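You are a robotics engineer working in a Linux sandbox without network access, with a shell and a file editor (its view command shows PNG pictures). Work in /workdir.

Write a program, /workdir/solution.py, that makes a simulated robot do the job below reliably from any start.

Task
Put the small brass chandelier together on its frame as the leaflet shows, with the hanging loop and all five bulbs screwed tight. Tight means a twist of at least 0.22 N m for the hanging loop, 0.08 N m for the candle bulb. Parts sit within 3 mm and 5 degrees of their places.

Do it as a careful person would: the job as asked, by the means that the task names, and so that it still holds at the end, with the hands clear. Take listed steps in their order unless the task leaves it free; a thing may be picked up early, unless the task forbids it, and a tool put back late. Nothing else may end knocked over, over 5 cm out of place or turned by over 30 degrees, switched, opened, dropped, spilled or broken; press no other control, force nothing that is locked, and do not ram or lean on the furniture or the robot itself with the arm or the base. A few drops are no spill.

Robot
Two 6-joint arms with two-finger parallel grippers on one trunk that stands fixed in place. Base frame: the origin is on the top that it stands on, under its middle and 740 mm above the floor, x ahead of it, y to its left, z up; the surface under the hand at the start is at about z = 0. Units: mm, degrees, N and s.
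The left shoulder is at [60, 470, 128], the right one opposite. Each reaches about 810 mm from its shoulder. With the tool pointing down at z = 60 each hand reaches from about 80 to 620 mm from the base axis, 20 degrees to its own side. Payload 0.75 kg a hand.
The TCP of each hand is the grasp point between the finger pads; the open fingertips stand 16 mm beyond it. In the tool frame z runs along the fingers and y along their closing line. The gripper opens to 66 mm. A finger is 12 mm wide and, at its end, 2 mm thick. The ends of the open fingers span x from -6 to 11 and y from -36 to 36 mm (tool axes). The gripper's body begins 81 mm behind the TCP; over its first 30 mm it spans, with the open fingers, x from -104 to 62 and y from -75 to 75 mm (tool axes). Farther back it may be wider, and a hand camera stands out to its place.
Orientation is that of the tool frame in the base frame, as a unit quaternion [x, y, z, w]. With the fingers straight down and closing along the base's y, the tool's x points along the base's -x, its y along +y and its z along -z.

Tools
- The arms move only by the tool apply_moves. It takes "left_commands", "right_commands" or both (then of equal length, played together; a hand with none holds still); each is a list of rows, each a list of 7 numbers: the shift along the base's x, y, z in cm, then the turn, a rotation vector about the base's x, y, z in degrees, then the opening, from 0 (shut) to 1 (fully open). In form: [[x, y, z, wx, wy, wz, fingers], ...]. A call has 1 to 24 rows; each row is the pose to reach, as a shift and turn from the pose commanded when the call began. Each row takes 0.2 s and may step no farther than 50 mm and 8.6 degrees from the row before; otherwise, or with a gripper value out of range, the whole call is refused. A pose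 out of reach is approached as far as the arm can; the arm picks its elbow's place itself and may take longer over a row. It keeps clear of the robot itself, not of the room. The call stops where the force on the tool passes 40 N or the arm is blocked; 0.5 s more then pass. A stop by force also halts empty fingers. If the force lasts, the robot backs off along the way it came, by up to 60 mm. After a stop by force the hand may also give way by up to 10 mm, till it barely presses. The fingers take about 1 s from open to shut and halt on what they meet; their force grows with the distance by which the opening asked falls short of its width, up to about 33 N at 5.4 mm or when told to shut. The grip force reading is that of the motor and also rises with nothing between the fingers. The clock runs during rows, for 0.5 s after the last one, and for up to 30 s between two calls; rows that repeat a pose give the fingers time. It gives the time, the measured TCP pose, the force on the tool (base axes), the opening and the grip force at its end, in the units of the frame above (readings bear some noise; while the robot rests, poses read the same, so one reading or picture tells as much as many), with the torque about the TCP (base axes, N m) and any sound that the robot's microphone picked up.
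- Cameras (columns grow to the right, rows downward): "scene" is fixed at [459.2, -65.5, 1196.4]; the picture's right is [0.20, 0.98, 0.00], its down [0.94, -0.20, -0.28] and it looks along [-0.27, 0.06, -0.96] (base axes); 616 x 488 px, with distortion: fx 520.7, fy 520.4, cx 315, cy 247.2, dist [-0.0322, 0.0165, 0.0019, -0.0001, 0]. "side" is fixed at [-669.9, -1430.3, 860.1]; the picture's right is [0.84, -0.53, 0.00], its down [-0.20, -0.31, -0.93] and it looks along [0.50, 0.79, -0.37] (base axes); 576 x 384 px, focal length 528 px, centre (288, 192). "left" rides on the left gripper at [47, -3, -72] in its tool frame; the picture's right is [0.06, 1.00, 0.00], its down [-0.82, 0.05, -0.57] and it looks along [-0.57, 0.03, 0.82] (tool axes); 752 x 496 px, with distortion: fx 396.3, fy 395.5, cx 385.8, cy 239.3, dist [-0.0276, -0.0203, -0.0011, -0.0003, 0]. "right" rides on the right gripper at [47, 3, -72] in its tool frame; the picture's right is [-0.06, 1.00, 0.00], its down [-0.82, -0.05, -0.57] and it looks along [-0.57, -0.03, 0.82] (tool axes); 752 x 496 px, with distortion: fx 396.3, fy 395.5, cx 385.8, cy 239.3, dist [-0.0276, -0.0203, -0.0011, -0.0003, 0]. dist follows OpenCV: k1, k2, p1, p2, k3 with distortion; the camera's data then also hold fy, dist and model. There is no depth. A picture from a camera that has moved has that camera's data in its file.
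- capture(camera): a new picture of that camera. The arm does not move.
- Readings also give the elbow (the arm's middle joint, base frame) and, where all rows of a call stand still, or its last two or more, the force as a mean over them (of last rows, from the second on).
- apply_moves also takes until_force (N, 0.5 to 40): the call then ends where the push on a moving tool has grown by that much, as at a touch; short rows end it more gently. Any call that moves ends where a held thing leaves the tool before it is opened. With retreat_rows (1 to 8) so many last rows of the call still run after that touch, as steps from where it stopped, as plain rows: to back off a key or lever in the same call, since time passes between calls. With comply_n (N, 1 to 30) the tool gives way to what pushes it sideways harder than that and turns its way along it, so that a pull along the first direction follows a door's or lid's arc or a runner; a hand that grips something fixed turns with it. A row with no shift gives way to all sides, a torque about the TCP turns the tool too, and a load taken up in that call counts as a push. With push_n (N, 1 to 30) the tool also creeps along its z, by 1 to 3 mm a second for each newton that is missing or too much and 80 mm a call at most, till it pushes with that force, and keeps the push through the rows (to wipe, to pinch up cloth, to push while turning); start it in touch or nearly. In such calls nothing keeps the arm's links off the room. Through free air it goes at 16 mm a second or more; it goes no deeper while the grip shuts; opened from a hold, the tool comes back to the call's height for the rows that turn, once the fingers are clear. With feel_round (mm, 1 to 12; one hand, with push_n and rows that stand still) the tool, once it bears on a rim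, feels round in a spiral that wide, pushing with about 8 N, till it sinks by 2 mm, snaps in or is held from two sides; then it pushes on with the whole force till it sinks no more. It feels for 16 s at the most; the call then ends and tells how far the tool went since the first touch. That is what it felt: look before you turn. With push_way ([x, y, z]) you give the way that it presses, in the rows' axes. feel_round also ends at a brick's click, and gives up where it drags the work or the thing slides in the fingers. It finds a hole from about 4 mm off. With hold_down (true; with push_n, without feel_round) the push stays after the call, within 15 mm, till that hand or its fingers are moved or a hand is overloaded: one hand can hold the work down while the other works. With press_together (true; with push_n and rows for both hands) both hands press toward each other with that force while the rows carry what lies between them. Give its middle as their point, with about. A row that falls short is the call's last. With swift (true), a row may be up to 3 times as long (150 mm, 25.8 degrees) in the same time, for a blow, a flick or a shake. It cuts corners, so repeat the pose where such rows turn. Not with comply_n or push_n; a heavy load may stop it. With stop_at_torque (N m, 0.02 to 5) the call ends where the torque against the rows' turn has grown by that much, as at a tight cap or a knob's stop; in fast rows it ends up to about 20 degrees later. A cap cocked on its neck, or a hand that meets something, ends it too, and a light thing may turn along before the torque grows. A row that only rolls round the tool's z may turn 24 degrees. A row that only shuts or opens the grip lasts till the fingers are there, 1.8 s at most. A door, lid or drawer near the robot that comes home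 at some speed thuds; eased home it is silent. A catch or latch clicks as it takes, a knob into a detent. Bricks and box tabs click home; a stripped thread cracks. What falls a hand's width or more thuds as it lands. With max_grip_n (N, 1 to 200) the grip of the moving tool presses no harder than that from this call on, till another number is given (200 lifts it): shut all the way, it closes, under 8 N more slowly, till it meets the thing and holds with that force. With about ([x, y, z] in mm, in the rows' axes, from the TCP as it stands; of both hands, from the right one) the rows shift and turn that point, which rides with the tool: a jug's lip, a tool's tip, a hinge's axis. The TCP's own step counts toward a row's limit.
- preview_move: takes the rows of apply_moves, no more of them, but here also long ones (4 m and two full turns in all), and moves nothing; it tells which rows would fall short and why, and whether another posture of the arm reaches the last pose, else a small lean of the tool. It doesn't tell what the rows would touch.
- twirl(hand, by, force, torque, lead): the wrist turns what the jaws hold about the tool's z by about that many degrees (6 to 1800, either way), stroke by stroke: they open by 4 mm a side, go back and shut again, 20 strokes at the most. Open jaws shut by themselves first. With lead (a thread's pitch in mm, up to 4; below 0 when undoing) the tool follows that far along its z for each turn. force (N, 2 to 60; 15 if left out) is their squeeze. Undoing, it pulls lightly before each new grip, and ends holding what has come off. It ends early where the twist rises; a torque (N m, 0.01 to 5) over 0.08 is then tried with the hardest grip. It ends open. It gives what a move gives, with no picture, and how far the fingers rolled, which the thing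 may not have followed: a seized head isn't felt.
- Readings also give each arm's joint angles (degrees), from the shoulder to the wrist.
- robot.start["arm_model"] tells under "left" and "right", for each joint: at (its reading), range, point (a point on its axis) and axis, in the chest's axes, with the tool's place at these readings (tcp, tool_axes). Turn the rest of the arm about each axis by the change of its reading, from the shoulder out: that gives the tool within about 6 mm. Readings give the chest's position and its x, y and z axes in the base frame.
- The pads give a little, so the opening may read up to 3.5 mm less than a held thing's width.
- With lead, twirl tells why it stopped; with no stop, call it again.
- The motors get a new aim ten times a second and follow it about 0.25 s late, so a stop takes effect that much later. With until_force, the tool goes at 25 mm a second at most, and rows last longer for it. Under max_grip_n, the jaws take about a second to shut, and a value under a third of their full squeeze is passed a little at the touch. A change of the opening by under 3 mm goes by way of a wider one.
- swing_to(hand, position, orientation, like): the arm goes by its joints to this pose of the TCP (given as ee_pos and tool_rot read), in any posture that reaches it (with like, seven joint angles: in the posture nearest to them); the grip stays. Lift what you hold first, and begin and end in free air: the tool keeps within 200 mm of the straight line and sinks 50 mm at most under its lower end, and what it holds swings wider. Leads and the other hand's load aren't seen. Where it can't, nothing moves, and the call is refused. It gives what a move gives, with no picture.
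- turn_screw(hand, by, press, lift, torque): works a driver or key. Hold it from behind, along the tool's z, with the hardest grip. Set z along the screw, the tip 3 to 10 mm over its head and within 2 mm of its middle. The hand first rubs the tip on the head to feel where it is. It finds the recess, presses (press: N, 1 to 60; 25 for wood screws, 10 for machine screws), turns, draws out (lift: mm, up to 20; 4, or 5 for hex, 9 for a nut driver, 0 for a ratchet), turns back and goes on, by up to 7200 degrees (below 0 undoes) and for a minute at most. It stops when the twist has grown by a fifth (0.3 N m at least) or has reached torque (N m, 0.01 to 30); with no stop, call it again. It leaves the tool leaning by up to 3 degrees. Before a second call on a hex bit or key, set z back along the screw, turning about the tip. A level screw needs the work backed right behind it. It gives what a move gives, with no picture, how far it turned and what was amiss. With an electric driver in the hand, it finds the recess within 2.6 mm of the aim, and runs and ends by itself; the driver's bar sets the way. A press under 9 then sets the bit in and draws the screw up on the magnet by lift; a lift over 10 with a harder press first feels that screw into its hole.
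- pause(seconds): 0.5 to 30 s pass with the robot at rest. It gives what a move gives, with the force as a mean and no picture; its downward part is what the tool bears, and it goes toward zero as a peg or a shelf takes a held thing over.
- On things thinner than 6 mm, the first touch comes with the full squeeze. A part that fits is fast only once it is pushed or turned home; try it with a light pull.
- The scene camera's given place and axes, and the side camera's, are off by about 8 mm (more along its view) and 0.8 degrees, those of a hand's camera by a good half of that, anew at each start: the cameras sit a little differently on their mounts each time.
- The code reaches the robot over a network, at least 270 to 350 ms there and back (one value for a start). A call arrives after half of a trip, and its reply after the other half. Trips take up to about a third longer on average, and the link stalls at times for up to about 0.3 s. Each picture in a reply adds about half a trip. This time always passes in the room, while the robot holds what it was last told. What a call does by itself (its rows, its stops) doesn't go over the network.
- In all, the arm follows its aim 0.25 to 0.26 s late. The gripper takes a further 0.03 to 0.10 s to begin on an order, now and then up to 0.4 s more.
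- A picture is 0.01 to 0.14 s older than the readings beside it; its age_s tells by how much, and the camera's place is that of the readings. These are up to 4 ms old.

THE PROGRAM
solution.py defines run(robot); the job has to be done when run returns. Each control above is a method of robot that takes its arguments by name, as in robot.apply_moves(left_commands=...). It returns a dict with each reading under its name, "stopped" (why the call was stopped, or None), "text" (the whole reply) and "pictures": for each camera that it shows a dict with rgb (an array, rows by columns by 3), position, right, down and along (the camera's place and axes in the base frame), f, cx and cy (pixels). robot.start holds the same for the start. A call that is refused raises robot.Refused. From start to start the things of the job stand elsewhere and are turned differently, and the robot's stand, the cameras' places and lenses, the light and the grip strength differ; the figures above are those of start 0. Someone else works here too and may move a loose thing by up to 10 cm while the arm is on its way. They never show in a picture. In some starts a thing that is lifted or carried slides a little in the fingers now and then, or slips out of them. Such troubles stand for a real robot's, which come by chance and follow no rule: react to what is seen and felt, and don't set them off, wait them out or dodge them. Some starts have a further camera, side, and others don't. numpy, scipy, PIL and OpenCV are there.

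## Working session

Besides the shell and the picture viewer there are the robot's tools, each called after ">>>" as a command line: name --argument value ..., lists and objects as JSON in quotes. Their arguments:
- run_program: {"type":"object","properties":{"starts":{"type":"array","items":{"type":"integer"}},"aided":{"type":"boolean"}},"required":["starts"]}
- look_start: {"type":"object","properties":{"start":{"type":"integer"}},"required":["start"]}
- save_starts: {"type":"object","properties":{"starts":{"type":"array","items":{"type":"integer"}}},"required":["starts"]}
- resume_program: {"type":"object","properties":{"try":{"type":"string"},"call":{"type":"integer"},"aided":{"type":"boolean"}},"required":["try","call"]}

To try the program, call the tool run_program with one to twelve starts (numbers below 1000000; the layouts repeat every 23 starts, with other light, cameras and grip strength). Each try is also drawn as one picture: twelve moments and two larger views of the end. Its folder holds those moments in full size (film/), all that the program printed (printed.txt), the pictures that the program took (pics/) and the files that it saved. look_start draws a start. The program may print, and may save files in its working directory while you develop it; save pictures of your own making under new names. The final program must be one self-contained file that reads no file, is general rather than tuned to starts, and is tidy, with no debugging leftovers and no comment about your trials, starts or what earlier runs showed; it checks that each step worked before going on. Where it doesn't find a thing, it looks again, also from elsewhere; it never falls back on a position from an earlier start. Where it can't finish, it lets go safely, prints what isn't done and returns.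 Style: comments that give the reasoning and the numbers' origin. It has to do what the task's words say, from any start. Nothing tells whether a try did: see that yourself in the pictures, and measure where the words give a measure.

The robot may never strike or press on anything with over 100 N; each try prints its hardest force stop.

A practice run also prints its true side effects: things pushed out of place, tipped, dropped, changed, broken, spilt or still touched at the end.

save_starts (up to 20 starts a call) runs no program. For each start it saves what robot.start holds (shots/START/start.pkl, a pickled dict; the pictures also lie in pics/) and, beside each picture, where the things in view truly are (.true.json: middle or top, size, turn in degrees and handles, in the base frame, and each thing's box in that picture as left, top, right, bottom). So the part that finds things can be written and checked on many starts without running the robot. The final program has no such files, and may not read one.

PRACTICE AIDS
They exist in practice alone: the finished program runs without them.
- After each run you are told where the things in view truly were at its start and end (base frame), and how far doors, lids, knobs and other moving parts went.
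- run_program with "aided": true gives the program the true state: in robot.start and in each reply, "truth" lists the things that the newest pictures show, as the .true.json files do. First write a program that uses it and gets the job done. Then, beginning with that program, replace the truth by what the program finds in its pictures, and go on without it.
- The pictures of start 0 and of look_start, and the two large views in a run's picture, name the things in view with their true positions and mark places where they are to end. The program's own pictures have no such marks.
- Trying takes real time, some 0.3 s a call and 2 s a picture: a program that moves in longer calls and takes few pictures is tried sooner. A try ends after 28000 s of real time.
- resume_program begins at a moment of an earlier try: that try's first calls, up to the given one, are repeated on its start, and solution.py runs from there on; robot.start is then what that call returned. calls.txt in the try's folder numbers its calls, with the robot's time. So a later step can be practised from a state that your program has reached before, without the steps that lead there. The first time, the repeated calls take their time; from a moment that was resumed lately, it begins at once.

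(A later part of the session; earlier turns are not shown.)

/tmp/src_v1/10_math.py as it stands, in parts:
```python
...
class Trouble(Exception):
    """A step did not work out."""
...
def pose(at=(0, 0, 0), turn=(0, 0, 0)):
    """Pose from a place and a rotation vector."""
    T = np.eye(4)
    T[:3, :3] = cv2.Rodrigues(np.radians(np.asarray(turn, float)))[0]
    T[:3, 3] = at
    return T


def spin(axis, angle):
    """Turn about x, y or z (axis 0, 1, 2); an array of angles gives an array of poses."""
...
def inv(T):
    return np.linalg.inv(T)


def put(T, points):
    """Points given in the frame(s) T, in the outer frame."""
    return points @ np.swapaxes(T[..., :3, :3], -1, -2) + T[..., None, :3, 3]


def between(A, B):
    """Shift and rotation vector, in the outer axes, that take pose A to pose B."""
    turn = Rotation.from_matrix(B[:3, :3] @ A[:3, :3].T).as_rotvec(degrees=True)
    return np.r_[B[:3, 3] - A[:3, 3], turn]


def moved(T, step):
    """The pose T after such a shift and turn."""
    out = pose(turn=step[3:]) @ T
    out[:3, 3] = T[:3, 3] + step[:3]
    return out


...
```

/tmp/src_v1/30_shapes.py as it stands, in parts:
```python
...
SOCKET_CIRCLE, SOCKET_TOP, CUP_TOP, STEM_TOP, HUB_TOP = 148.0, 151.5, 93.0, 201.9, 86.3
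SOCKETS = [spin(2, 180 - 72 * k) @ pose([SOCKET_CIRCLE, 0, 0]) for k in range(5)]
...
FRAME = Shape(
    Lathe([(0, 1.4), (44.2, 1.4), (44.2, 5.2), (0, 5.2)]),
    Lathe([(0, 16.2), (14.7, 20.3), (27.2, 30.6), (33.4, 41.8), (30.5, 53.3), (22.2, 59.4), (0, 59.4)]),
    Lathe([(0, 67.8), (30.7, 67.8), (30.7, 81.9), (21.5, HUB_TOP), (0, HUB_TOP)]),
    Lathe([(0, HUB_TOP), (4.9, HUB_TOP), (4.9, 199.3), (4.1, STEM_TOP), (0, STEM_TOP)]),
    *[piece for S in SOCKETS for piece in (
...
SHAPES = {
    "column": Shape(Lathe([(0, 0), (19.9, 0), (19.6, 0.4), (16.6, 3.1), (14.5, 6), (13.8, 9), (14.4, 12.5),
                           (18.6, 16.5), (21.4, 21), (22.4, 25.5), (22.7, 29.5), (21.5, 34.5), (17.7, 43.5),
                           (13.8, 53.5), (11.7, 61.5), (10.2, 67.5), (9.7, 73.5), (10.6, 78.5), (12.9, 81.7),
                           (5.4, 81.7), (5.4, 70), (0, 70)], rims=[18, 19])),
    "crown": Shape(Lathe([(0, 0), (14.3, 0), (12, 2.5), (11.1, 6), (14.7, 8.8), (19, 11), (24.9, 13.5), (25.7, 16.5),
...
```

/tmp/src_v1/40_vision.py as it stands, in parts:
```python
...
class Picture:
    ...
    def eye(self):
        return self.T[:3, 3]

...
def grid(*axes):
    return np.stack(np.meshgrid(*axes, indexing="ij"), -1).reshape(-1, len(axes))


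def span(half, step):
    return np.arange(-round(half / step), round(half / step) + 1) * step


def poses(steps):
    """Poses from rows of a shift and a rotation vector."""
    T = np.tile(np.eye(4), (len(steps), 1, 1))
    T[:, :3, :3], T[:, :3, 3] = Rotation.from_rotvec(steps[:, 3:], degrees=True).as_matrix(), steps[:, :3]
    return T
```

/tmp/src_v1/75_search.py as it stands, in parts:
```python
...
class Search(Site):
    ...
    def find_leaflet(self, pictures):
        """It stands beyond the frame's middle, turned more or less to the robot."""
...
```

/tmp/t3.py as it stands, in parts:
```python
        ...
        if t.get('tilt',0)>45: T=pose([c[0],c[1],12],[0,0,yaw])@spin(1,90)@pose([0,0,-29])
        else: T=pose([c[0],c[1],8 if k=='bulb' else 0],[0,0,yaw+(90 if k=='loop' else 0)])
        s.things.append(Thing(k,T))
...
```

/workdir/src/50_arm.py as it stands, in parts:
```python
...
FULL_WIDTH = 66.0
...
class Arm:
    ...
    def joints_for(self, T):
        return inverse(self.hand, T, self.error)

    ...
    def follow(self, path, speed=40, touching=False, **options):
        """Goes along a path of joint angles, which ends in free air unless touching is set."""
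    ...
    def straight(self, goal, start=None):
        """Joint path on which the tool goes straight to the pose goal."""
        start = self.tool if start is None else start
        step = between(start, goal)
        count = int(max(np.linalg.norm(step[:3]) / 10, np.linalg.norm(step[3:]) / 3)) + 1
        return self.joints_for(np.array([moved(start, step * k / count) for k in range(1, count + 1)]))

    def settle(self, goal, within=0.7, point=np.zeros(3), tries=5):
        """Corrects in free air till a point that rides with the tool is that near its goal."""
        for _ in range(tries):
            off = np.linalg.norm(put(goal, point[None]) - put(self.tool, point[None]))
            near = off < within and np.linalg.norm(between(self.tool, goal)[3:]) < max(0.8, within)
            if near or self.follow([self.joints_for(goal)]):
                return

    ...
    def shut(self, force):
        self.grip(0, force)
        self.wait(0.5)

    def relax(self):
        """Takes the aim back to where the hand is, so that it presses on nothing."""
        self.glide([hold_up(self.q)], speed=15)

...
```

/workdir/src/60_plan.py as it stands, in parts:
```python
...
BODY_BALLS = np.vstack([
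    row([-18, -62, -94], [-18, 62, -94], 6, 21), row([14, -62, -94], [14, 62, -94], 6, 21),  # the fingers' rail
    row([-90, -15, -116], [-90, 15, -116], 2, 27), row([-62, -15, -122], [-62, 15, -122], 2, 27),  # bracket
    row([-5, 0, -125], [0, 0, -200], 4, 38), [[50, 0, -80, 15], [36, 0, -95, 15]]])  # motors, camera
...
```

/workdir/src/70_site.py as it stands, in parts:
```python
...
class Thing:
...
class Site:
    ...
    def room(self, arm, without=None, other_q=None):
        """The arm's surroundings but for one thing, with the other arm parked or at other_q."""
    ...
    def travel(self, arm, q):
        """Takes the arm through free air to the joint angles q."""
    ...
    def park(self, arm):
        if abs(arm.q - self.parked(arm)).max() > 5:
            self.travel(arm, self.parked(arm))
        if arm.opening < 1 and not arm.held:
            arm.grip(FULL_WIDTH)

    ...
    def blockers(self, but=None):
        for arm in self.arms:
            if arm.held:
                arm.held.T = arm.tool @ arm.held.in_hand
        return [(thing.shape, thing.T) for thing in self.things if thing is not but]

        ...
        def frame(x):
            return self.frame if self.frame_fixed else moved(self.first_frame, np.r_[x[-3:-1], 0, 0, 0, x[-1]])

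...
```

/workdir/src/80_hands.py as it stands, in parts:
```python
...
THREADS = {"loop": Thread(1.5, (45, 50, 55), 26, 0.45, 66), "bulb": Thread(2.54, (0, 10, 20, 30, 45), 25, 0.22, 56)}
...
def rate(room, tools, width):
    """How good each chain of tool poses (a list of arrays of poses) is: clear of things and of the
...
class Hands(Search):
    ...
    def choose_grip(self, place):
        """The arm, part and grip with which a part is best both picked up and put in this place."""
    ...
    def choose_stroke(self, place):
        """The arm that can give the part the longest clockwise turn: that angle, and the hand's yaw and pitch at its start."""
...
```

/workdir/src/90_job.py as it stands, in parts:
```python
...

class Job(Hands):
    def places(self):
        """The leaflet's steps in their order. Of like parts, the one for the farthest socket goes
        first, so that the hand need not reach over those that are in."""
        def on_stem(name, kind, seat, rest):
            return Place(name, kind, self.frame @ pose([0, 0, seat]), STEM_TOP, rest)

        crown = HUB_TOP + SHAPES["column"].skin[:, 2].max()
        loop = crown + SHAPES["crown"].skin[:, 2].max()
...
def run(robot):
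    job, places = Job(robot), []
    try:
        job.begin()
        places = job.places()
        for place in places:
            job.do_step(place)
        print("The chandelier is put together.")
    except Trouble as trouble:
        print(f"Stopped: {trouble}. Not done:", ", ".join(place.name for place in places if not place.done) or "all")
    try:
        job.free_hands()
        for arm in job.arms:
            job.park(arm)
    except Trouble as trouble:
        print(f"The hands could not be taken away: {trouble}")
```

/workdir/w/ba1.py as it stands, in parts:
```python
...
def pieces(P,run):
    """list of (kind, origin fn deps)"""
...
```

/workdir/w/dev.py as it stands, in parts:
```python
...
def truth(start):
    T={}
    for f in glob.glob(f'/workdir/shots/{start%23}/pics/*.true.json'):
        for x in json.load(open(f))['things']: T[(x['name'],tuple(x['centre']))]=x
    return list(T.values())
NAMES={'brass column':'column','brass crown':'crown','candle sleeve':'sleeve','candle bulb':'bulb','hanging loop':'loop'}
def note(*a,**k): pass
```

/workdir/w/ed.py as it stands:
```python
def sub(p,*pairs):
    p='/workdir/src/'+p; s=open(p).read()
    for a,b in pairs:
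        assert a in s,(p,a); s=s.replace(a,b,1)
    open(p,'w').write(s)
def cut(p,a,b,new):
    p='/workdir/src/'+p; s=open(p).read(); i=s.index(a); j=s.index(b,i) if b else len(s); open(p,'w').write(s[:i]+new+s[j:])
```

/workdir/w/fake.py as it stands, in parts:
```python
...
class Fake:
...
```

```bash
cd /workdir; export OMP_NUM_THREADS=1; sed -i "s/yaw+(90 if k=='loop' else 0)/yaw/" /tmp/t3.py; cat > src/85_leaflet.py <<'E'


# ------------------------------------------------- a leaflet that is in the way

BOARD = pose([0, -96, 2]) @ spin(0, -27)  # x along the leaflet's board, z up its slope
# Of the 5 cm and 30 degrees that the leaflet may end out of place, some is kept for it to slip in the fingers.
MOST_SHIFT, MOST_TURN = 33, 22


def leaflet_gap(T, points):
    """How far the points stay outside the leaflet at the pose(s) T, at the least."""
    planes = SHAPES["leaflet"].pieces[0].planes
    return (put(inv(T), points) @ planes[:, :3].T + planes[:, 3]).max(-1).min(-1)


class Mover(Hands):
    def way_out(self, leaflet, home, work):
        """Poses that draw the leaflet out from under the frame along its length, turn it, and
        bring it back near home where it leaves most room for the work. Also the end that leads."""
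        others = np.vstack([put(self.frame, FRAME.skin[::10])] + [put(T, shape.skin[::20]) for shape, T in self.blockers(leaflet)])
        steps = grid(span(MOST_SHIFT, 5.5), span(MOST_SHIFT, 5.5), [0], [0], [0], span(MOST_TURN, 5.5))
        goals = home @ poses(steps[np.linalg.norm(steps[:, :2], axis=1) <= MOST_SHIFT])
        goal = max(goals, key=lambda T: min(leaflet_gap(T, work), 25 + leaflet_gap(T, others)))
        end = -np.sign(put(inv(leaflet.T), self.frame[None, :3, 3])[0, 0])
        for out in range(0, 130, 10):
            first = leaflet.T @ pose([end * out, 0, 0])
            second = goal @ pose([end * max(0, end * (inv(goal) @ first)[0, 3]), 0, 0])
            way = np.array([moved(A, between(A, B) * k) for A, B in ((leaflet.T, first), (first, second), (second, goal))
                            for k in np.linspace(0, 1, 9)[1:]])
            if leaflet_gap(way[7:], others).min() > min(12, leaflet_gap(goal, others) - 1):
                note("leaflet way", out, between(home, goal), leaflet_gap(goal, work), leaflet_gap(goal, others))  #DBG
                return way, end
        raise Trouble("the leaflet is in the way and can't be moved")

    def drag(self, leaflet, way, end):
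        """Pinches the leaflet's board deeply at one end and slides it along the way."""
        grips = np.array([BOARD @ pose([end * 185, 0, height]) @ spin(1, -end * (90 + tilt)) @ spin(2, roll)
                          for height, tilt, roll in grid(np.arange(90, 280, 20), np.arange(0, 70, 10), [0, 180])])
        grips = grips[leaflet_gap(np.eye(4), put(grips, BODY_BALLS[:, :3])) > 32]
        chain = [leaflet.T @ grips @ pose([0, 0, -65]), *(np.array([leaflet.T, *way[3::4]])[:, None] @ grips),
                 way[-1] @ grips @ pose([0, 0, -65])]
        # The lower the grip, the less the leaflet tips.
        scores = np.array([rate(self.room(arm, leaflet), chain, FULL_WIDTH) - grips[:, 2, 3] / 30 for arm in self.arms])
        if scores.max() < -50:
            raise Trouble("neither hand finds a grip on the leaflet")
        arm, grip = self.arms[scores.max(1).argmax()], grips[scores.max(0).argmax()]
        note("leaflet grip", arm.hand, grip[:3, 3], grip[:3, 2], grip[:3, 0], scores.max())  #DBG
        self.travel(arm, arm.joints_for(leaflet.T @ grip @ pose([0, 0, -65])))
        arm.follow(arm.straight(leaflet.T @ grip), speed=15)
        arm.settle(leaflet.T @ grip, 2)
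        arm.shut(200)
        note(" shut", arm.width, between(leaflet.T @ grip, arm.tool))  #DBG
        if 0.5 < arm.width < 8:
            arm.follow(arm.joints_for(way @ grip), speed=10, touching=True)
            note(" dragged", arm.width, between(way[-1] @ grip, arm.tool), arm.force, arm.moment * 100)  #DBG
            arm.relax()
        arm.grip(FULL_WIDTH)
        arm.follow(arm.straight(arm.tool @ pose([0, 0, -65])), speed=15)
        leaflet.T = way[-1]
        self.park(arm)

    def make_room(self):
        """Moves the leaflet a little if it stands over a socket or too near one for the fingers."""
        leaflet = next(thing for thing in self.things if thing.kind == "leaflet")
        work = put(self.frame @ np.array(SOCKETS), grid([0], [0], np.arange(CUP_TOP, 260, 20))).reshape(-1, 3)
        home = leaflet.T
        for _ in range(4):
            off = between(home, leaflet.T)
            note("leaflet off", off, leaflet_gap(leaflet.T, work))  #DBG
            if leaflet_gap(leaflet.T, work) > 22 and np.linalg.norm(off[:2]) < 42 and abs(off[5]) < 27:
                return
            self.drag(leaflet, *self.way_out(leaflet, home, work))
            self.things.remove(leaflet)
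            leaflet = self.find_leaflet([])
        raise Trouble("the leaflet stays in the way")
E
python3 - <<'E'
import sys; sys.path.insert(0,'w')
from ed import *
sub('90_job.py',("class Job(Hands)","class Job(Mover)"),("        places = job.places()\n","        places = job.places()\n        job.make_room()\n"))
E
cat > /tmp/t12.py <<'E'
import sys; sys.path.insert(0,'/workdir/w')
from fake import *
import dev; dev.note=lambda *a,**k: print('  ',*[round(x,2) if isinstance(x,float) else x for x in a])
for st in map(int,sys.argv[1:]):
    s=Job(Fake(st)); s.frame=pose([350 if st in(9,12) else 300,10,0]); s.floor=0; s.margin=lambda a:20
    for t in truth(st):
        k=NAMES.get(t['name'],t['name'].split()[-1]); c=np.array(t['centre']); yaw=t['yaw']
        if abs(c[1])>540 or k not in SHAPES: continue
        s.things.append(Thing(k,pose([c[0],c[1],8 if k=='bulb' else 0],[0,0,yaw])))
    lf=[t for t in s.things if t.kind=='leaflet'][0]
    def fl(p): s.things.append(lf); return lf
    s.find_leaflet=fl
    s.park(s.right); s.park(s.left)
    try: s.make_room()
    except Trouble as e: print(e); continue
    for pl in s.places()[3:]:
        if np.linalg.norm(pl.seat[:2,3]-[420,-77])<30:
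          try:
            a,t,g=s.choose_grip(pl); t.place=pl; pl.thing=t; t.T=pl.seat
            if pl.kind in THREADS: s.choose_stroke(pl)
          except Trouble as e: print('  !!!!',pl.name,e)
E
python3 /tmp/t12.py 15 7
```

```text
   leaflet off [0. 0. 0. 0. 0. 0.] -43.74
   leaflet way 100 [ 30.51  -9.89   0.     0.     0.   -22.  ] 38.96 7.97
neither hand finds a grip on the leaflet
   leaflet off [0. 0. 0. 0. 0. 0.] -8.05
   leaflet way 40 [ 30.33 -10.42   0.     0.     0.   -22.  ] 29.68 -1.32
neither hand finds a grip on the leaflet
```

```bash
cd /workdir; wc -l src/* w/*.py; cat src/10_math* src/20_kin* src/30_shapes*
```

```text
    78 src/10_math.py
    61 src/20_kin.py
   169 src/30_shapes.py
   185 src/40_vision.py
   157 src/50_arm.py
   129 src/60_plan.py
   169 src/70_site.py
   181 src/75_search.py
   323 src/80_hands.py
    75 src/85_leaflet.py
   113 src/90_job.py
    15 w/aim.py
    33 w/ba0.py
   173 w/ba1.py
    14 w/ba2.py
    35 w/ba3.py
    25 w/ba4.py
    24 w/dev.py
     7 w/ed.py
    49 w/err1.py
    13 w/err2.py
    72 w/explib.py
    25 w/fake.py
    26 w/fk0.py
    29 w/frames.py
    18 w/gr.py
    16 w/kept.py
    17 w/kp.py
     9 w/lg.py
    10 w/mk.py
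    15 w/mont.py
    57 w/prof.py
    20 w/prof2.py
    13 w/rec.py
    22 w/rect.py
     4 w/rect2.py
    35 w/sag.py
    17 w/sag2.py
    21 w/sag3.py
    16 w/servo.py
     4 w/show.py
    12 w/sv.py
    11 w/t.py
     4 w/t2.py
    82 w/vis.py
    27 w/x1.py
     3 w/x10.py
    17 w/x11.py
    16 w/x12.py
    20 w/x13.py
    10 w/x1a.py
    12 w/x2.py
     9 w/x3.py
    20 w/x4.py
    15 w/x5.py
    16 w/x6.py
    10 w/x7.py
    11 w/x8.py
    38 w/x9.py
    58 w/xl2.py
   138 w/xlib.py
  3003 total
import copy
from collections import namedtuple

import numpy as np
import cv2
from scipy.optimize import least_squares
from scipy.sparse.csgraph import dijkstra
from scipy.spatial import ConvexHull, cKDTree
from scipy.spatial.transform import Rotation

HANDS = ("left", "right")
UP = np.array([0.0, 0.0, 1.0])


class Trouble(Exception):
    """A step did not work out."""


class Lost(Trouble):
    """A part is not where it was thought to be."""

    def __init__(self, thing):
        super().__init__(f"the {thing.kind} is not where it was")
        self.thing = thing


# ---------------------------------------------------------------- geometry
# Lengths are in mm and angles in degrees. A pose is a 4 x 4 matrix.

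def unit(v):
    return v / np.maximum(np.linalg.norm(v, axis=-1, keepdims=True), 1e-9)


def pose(at=(0, 0, 0), turn=(0, 0, 0)):
    """Pose from a place and a rotation vector."""
    T = np.eye(4)
    T[:3, :3] = cv2.Rodrigues(np.radians(np.asarray(turn, float)))[0]
    T[:3, 3] = at
    return T


def spin(axis, angle):
    """Turn about x, y or z (axis 0, 1, 2); an array of angles gives an array of poses."""
    angle = np.radians(angle)
    T = np.zeros(np.shape(angle) + (4, 4))
    i, j = (axis + 1) % 3, (axis + 2) % 3
    T[..., axis, axis] = T[..., 3, 3] = 1
    T[..., i, i] = T[..., j, j] = np.cos(angle)
    T[..., j, i] = np.sin(angle)
    T[..., i, j] = -np.sin(angle)
    return T


def inv(T):
    return np.linalg.inv(T)


def put(T, points):
    """Points given in the frame(s) T, in the outer frame."""
    return points @ np.swapaxes(T[..., :3, :3], -1, -2) + T[..., None, :3, 3]


def between(A, B):
    """Shift and rotation vector, in the outer axes, that take pose A to pose B."""
    turn = Rotation.from_matrix(B[:3, :3] @ A[:3, :3].T).as_rotvec(degrees=True)
    return np.r_[B[:3, 3] - A[:3, 3], turn]


def moved(T, step):
    """The pose T after such a shift and turn."""
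    out = pose(turn=step[3:]) @ T
    out[:3, 3] = T[:3, 3] + step[:3]
    return out


def angle_between(a, b):
    return np.degrees(np.arccos(np.clip(unit(a) @ unit(b), -1, 1)))


# -------------------------------------------------------------- kinematics
# Link lengths and joint ranges as robot.start["arm_model"] gives them.

SHOULDER = {"left": np.array([60.0, 470.0, 128.0]), "right": np.array([60.0, -470.0, 128.0])}
ELBOW = np.array([59.5, 0.0, 300.0])
FOREARM, TOOL = 300.0, 199.8
JOINT_AXES = (2, 1, 1, 2, 1, 2)
JOINT_STEPS = [pose(v) for v in ([0, 0, 0], ELBOW, [0, 0, FOREARM], [0, 0, 0], [0, 0, 0], [0, 0, TOOL])]
# The ranges less a few degrees. The elbow stays 12 degrees short of straight (11) and the wrist
# bent by 15, since small errors of the tool grow into large joint moves at those two places.
JOINT_LOW = np.array([-170, -98, 23, -170, 15, -170])
JOINT_HIGH = np.array([170, 67, 172, 170, 123, 170])
NO_ERROR = np.zeros(17)


def links(hand, q, error=NO_ERROR):
    """Poses at shoulder, elbow, wrist (three) and tool for joint angles q (..., 6).

    error: shift (3) and lean (2) of the arm's foot, then the zero error of each joint (6)."""
    T = pose(SHOULDER[hand] + error[:3], [error[3], error[4], 0])
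    out = []
    for j in range(6):
        T = T @ spin(JOINT_AXES[j], q[..., j] + error[5 + j]) @ JOINT_STEPS[j]
        out.append(T)
    return out


def forward(hand, q, error=NO_ERROR):
    return links(hand, q, error)[-1]


def inverse(hand, T, error=NO_ERROR):
    """Joint angles, elbow up, for tool poses T (..., 4, 4). Out of reach, the elbow is straight."""
    T = inv(pose(SHOULDER[hand] + error[:3], [error[3], error[4], 0])) @ T
    x, y, z = np.moveaxis(T[..., :3, 3] - TOOL * T[..., :3, 2], -1, 0)
    upper, crook = np.linalg.norm(ELBOW), np.arctan2(ELBOW[0], ELBOW[2])
    bend = np.arccos(np.clip((x * x + y * y + z * z - upper ** 2 - FOREARM ** 2) / (2 * upper * FOREARM), -1, 1))
    lift = np.arctan2(np.hypot(x, y), z) - np.arctan2(FOREARM * np.sin(bend), upper + FOREARM * np.cos(bend))
    q = np.degrees([np.arctan2(y, x), lift - crook, bend + crook])
    M = np.swapaxes(spin(2, q[0]) @ spin(1, q[1] + q[2]), -1, -2) @ T
    wrist = np.degrees([np.arctan2(M[..., 1, 2], M[..., 0, 2]), np.arccos(np.clip(M[..., 2, 2], -1, 1)),
                        np.arctan2(M[..., 2, 1], -M[..., 2, 0])])
    return np.stack([*q, *wrist], -1) - error[5:11]


def jacobian(hand, q):
    """Shift (mm) and turn (degrees) of the tool for a degree of each joint."""
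    T = forward(hand, q)
    return np.array([between(T, U) * 100 for U in forward(hand, q + 0.01 * np.eye(6))]).T


def read_joints(hand, reply):
    """The readings count the left arm's three roll joints the other way round."""
    q = np.delete(np.array(reply[hand + "_joint angles"], float), 2)
    return q * ([-1, 1, 1, -1, 1, -1] if hand == "left" else 1)


def read_pose(hand, reply):
    return pose(reply[hand + "_ee_pos"], Rotation.from_quat(reply[hand + "_tool_rot"]).as_rotvec(degrees=True))


# ------------------------------------------------------------------ shapes
# A shape is a list of pieces. Each piece gives its outline as seen from an eye (points, their
# tangents and outward normals), tells which points it hides, and has a skin of points for
# keeping the arms clear of it.

def along(path, step):
    """Points about step apart on a polyline, with its direction there."""
    path = np.asarray(path, float)
    run = np.r_[0, np.cumsum(np.linalg.norm(np.diff(path, axis=0), axis=1))]
    count = max(1, round(run[-1] / step))
    s = (np.arange(count) + 0.5) * run[-1] / count
    leg = np.searchsorted(run, s) - 1
    way = unit(path[leg + 1] - path[leg])
    return path[leg] + way * (s - run[leg])[:, None], way


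def round_about(rz, phi):
    return np.c_[rz[:, 0] * np.cos(phi), rz[:, 0] * np.sin(phi), rz[:, 1]]


class Lathe:
    """A turned piece. Its profile (radius, height) runs from the bottom round the outside to the
    top; rims are the corners of the profile that show as an edge even inside the outline."""

    def __init__(self, profile, rims=(), at=(0, 0, 0)):
        self.at = np.array(at, float)
        self.profile = p = np.array(profile, float)
        self.wall, self.slope = along(p, 1.0)
        way = unit(np.diff(p, axis=0))
        self.normals = np.c_[way[:, 1], -way[:, 0]]
        bulging = [i for i in range(1, len(p) - 1) if way[i] @ self.normals[i - 1] < 0 or i in rims]
        self.corner, self.phi = np.vstack([[(i, a) for a in np.arange(0, 2 * np.pi, 1 / p[i, 0])] for i in bulging]).T
        self.corner = self.corner.astype(int)
        self.rim = np.isin(self.corner, rims)
        rings = [(r, z, a) for r, z in along(p, 3.0)[0] for a in np.arange(0, 2 * np.pi, 3 / max(r, 1))]
        self.skin = round_about(np.array(rings), np.array(rings)[:, 2]) + self.at

    def outline(self, eye):
        x, y, height = eye - self.at
        far, side = np.hypot(x, y), np.arctan2(y, x)
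        # On the wall: the two lines where the line of sight grazes it.
        normal = np.c_[self.slope[:, 1], -self.slope[:, 0]]
        cos = (normal * (self.wall - [0, height])).sum(1) / np.maximum(normal[:, 0] * far, 1e-9)
        k = np.flatnonzero(abs(cos) < 1)
        phi = side + np.r_[np.arccos(cos[k]), -np.arccos(cos[k])]
        k = np.r_[k, k]
        wall = [round_about(v[k], phi) for v in (self.wall, self.slope, normal)]
        # On a corner: where one of its two faces is turned to the eye, or on a rim both.
        at, below, above = self.profile[self.corner], self.normals[self.corner - 1], self.normals[self.corner]
        sight = np.c_[far * np.cos(self.phi), np.full(len(at), height)] - at
        faces = ((below * sight).sum(1) > 0).astype(int) + ((above * sight).sum(1) > 0)
        k = (faces == 1) | (self.rim & (faces == 2))
        phi = side + self.phi[k]
        ring = [round_about(at[k], phi), np.c_[-np.sin(phi), np.cos(phi), 0 * phi],
                round_about(unit(below + above)[k], phi)]
        out = np.concatenate([np.stack(wall, 1), np.stack(ring, 1)])
        out[:, 0] += self.at
        return out

    def hides(self, points, eye):
        r, z = self.profile[:self.profile[:, 1].argmax() + 1].T
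        z = np.maximum.accumulate(z) + 1e-6 * np.arange(len(z))
        p, way = points - self.at, unit(eye - points) + 1e-9
        # Only the stretch of each ray inside the piece's bounding cylinder is sampled.
        a, b = (way[:, :2] ** 2).sum(1), (p * way)[:, :2].sum(1)
        root = np.sqrt(np.maximum(b * b - a * ((p[:, :2] ** 2).sum(1) - r.max() ** 2), 0))
        ends = np.sort((z[[0, -1]] - p[:, 2:]) / way[:, 2:])
        first = np.max([(-b - root) / a, ends[:, 0], 0 * a + 0.5], 0)
        last = np.min([(-b + root) / a, ends[:, 1], np.linalg.norm(eye - points, axis=1)], 0)
        hidden = last > first
        t = first[hidden] + np.linspace(0.03, 0.999, 20)[:, None] * (last - first)[hidden]
        x, y, height = np.moveaxis(p[hidden] + t[..., None] * way[hidden], -1, 0)
        hidden[hidden] = (np.hypot(x, y) < np.interp(height, z, r)).any(0)
        return hidden


class Tube:
    """A bent rod."""

    def __init__(self, path, radius):
        self.radius = radius
        self.core, self.way = along(path, 1.0)
        self.beads = self.core[::max(2, int(radius))]
        self.skin = (self.beads[:, None] + radius * np.r_[np.eye(3), -np.eye(3)]).reshape(-1, 3)

    def outline(self, eye):
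        normal = unit(np.cross(self.way, self.core - eye))
        return np.concatenate([np.stack([self.core + self.radius * n, self.way, n], 1) for n in (normal, -normal)])

    def hides(self, points, eye):
        sight, beads = points - eye, self.beads - eye
        depth = unit(sight) @ beads.T
        miss = (beads ** 2).sum(1) - depth ** 2
        return ((miss < (0.9 * self.radius) ** 2) & (depth < np.linalg.norm(sight, axis=1)[:, None])).any(1)


class Block:
    """A convex solid, of which the edges along the given paths of corners show."""

    def __init__(self, corners, *paths):
        corners = np.array(corners, float)
        hull = ConvexHull(corners)
        self.planes = hull.equations
        self.core, self.way = np.concatenate([along(corners[list(path)], 1.0) for path in paths], axis=1)
        self.out = unit(self.core - corners.mean(0))
        self.skin = np.vstack([along([p, q], 5.0)[0] for a, b, c in corners[hull.simplices]
                               for p, q in np.linspace([a, a + 0.1], [b, c], int(np.linalg.norm([b - a, c - a]) / 6))])

    def outline(self, eye):
        return np.stack([self.core, self.way, self.out], 1)

    def hides(self, points, eye):
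        start, end = (v @ self.planes[:, :3].T + self.planes[:, 3] for v in (points, eye))
        cut = start / (start - end + 1e-9)
        return np.where(start > end, cut, 0).max(1).clip(0) < np.where(start < end, cut, 1).min(1).clip(None, 1)


class Shape:
    def __init__(self, *pieces):
        self.pieces = pieces
        self.skin = np.vstack([piece.skin for piece in pieces])
        self.middle = (self.skin.min(0) + self.skin.max(0)) / 2
        self.size = np.linalg.norm(self.skin - self.middle, axis=1).max()

    def hides(self, T, points, eye):
        """Which points, given in the outer frame, the shape at T hides from the eye."""
        points, eye = put(inv(T), points), put(inv(T), eye[None])[0]
        near = np.linalg.norm(np.cross(unit(points - eye), self.middle - eye), axis=1) < self.size + 2
        if near.any():
            near[near] = np.any([piece.hides(points[near], eye) for piece in self.pieces], 0)
        return near


# All sizes below were measured by fitting these outlines to pictures from many sides.
# The origin of each shape is the middle of its foot.
SOCKET_CIRCLE, SOCKET_TOP, CUP_TOP, STEM_TOP, HUB_TOP = 148.0, 151.5, 93.0, 201.9, 86.3
SOCKETS = [spin(2, 180 - 72 * k) @ pose([SOCKET_CIRCLE, 0, 0]) for k in range(5)]
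BRANCH = [(30.5, 0, 77.1), (42.5, 0, 93), (52.3, 0, 96.2), (69.1, 0, 97.1), (74, 0, 89.6), (89.2, 0, 41),
          (105.5, 0, 28.7), (120.1, 0, 27.2), (137, 0, 36.5), (145.7, 0, 52.5), (148.9, 0, 77.4)]
FRAME = Shape(
    Lathe([(0, 1.4), (44.2, 1.4), (44.2, 5.2), (0, 5.2)]),
    Lathe([(0, 16.2), (14.7, 20.3), (27.2, 30.6), (33.4, 41.8), (30.5, 53.3), (22.2, 59.4), (0, 59.4)]),
    Lathe([(0, 67.8), (30.7, 67.8), (30.7, 81.9), (21.5, HUB_TOP), (0, HUB_TOP)]),
    Lathe([(0, HUB_TOP), (4.9, HUB_TOP), (4.9, 199.3), (4.1, STEM_TOP), (0, STEM_TOP)]),
    *[piece for S in SOCKETS for piece in (
        Tube(put(S @ pose([-SOCKET_CIRCLE, 0, 0]), np.array(BRANCH)), 3.8),
        Lathe([(0, 77.1), (10.7, 77.1), (31.6, 81.5), (31.6, 82), (0, 82)], at=S[:3, 3]),
        Lathe([(0, 81.8), (6, 81.8), (10.8, 87.4), (14.1, 92), (0, 92)], rims=[3], at=S[:3, 3]),
        Lathe([(0, CUP_TOP), (9, CUP_TOP), (9, 149.5), (7.6, SOCKET_TOP), (0, SOCKET_TOP)], at=S[:3, 3]))])
RING = np.array([(15.45 * np.cos(a), 0, 33.9 + 15.45 * np.sin(a)) for a in np.linspace(0, 2 * np.pi, 41)])
SHAPES = {
    "column": Shape(Lathe([(0, 0), (19.9, 0), (19.6, 0.4), (16.6, 3.1), (14.5, 6), (13.8, 9), (14.4, 12.5),
                           (18.6, 16.5), (21.4, 21), (22.4, 25.5), (22.7, 29.5), (21.5, 34.5), (17.7, 43.5),
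                           (13.8, 53.5), (11.7, 61.5), (10.2, 67.5), (9.7, 73.5), (10.6, 78.5), (12.9, 81.7),
                           (5.4, 81.7), (5.4, 70), (0, 70)], rims=[18, 19])),
    "crown": Shape(Lathe([(0, 0), (14.3, 0), (12, 2.5), (11.1, 6), (14.7, 8.8), (19, 11), (24.9, 13.5), (25.7, 16.5),
                          (25.7, 19.1), (22, 21.3), (14, 22.9), (5.4, 23.4), (5.4, 12), (0, 12)], rims=[11])),
    "loop": Shape(Lathe([(0, 0), (12.9, 0), (11.7, 6.5), (9.9, 13.2), (4.5, 20), (0, 20)], rims=[3]), Tube(RING, 3.3)),
    "sleeve": Shape(Lathe([(0, 0), (12.05, 0), (12.05, 57.4), (10, 57.4), (10, 45), (0, 45)], rims=[2, 3])),
    "bulb": Shape(Lathe([(0, 0), (2.5, 0), (6, 3.5), (6, 14), (9.1, 14), (11.1, 21), (12.3, 25), (15.3, 32), (16.8, 39),
                         (17.1, 46), (16.7, 54), (14.3, 63), (11.5, 71), (8, 79), (3, 87.7), (0, 87.7)])),
    # An A3 sheet that leans back on a stand, and the board in which the bulbs stand.
    "leaflet": Shape(Block([(-210, -96, 2), (210, -96, 2), (210, 38, 265), (-210, 38, 265), (-210, 96, 0),
                            (210, 96, 0)], (0, 1, 2, 3, 0))),
    "holder": Shape(Block([(x, y, z) for z in (0, 22) for x, y in ((-90, -57.5), (90, -57.5), (90, 57.5), (-90, 57.5))],
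                          (0, 1, 2, 3, 0), (4, 5, 6, 7, 4))),
}
```

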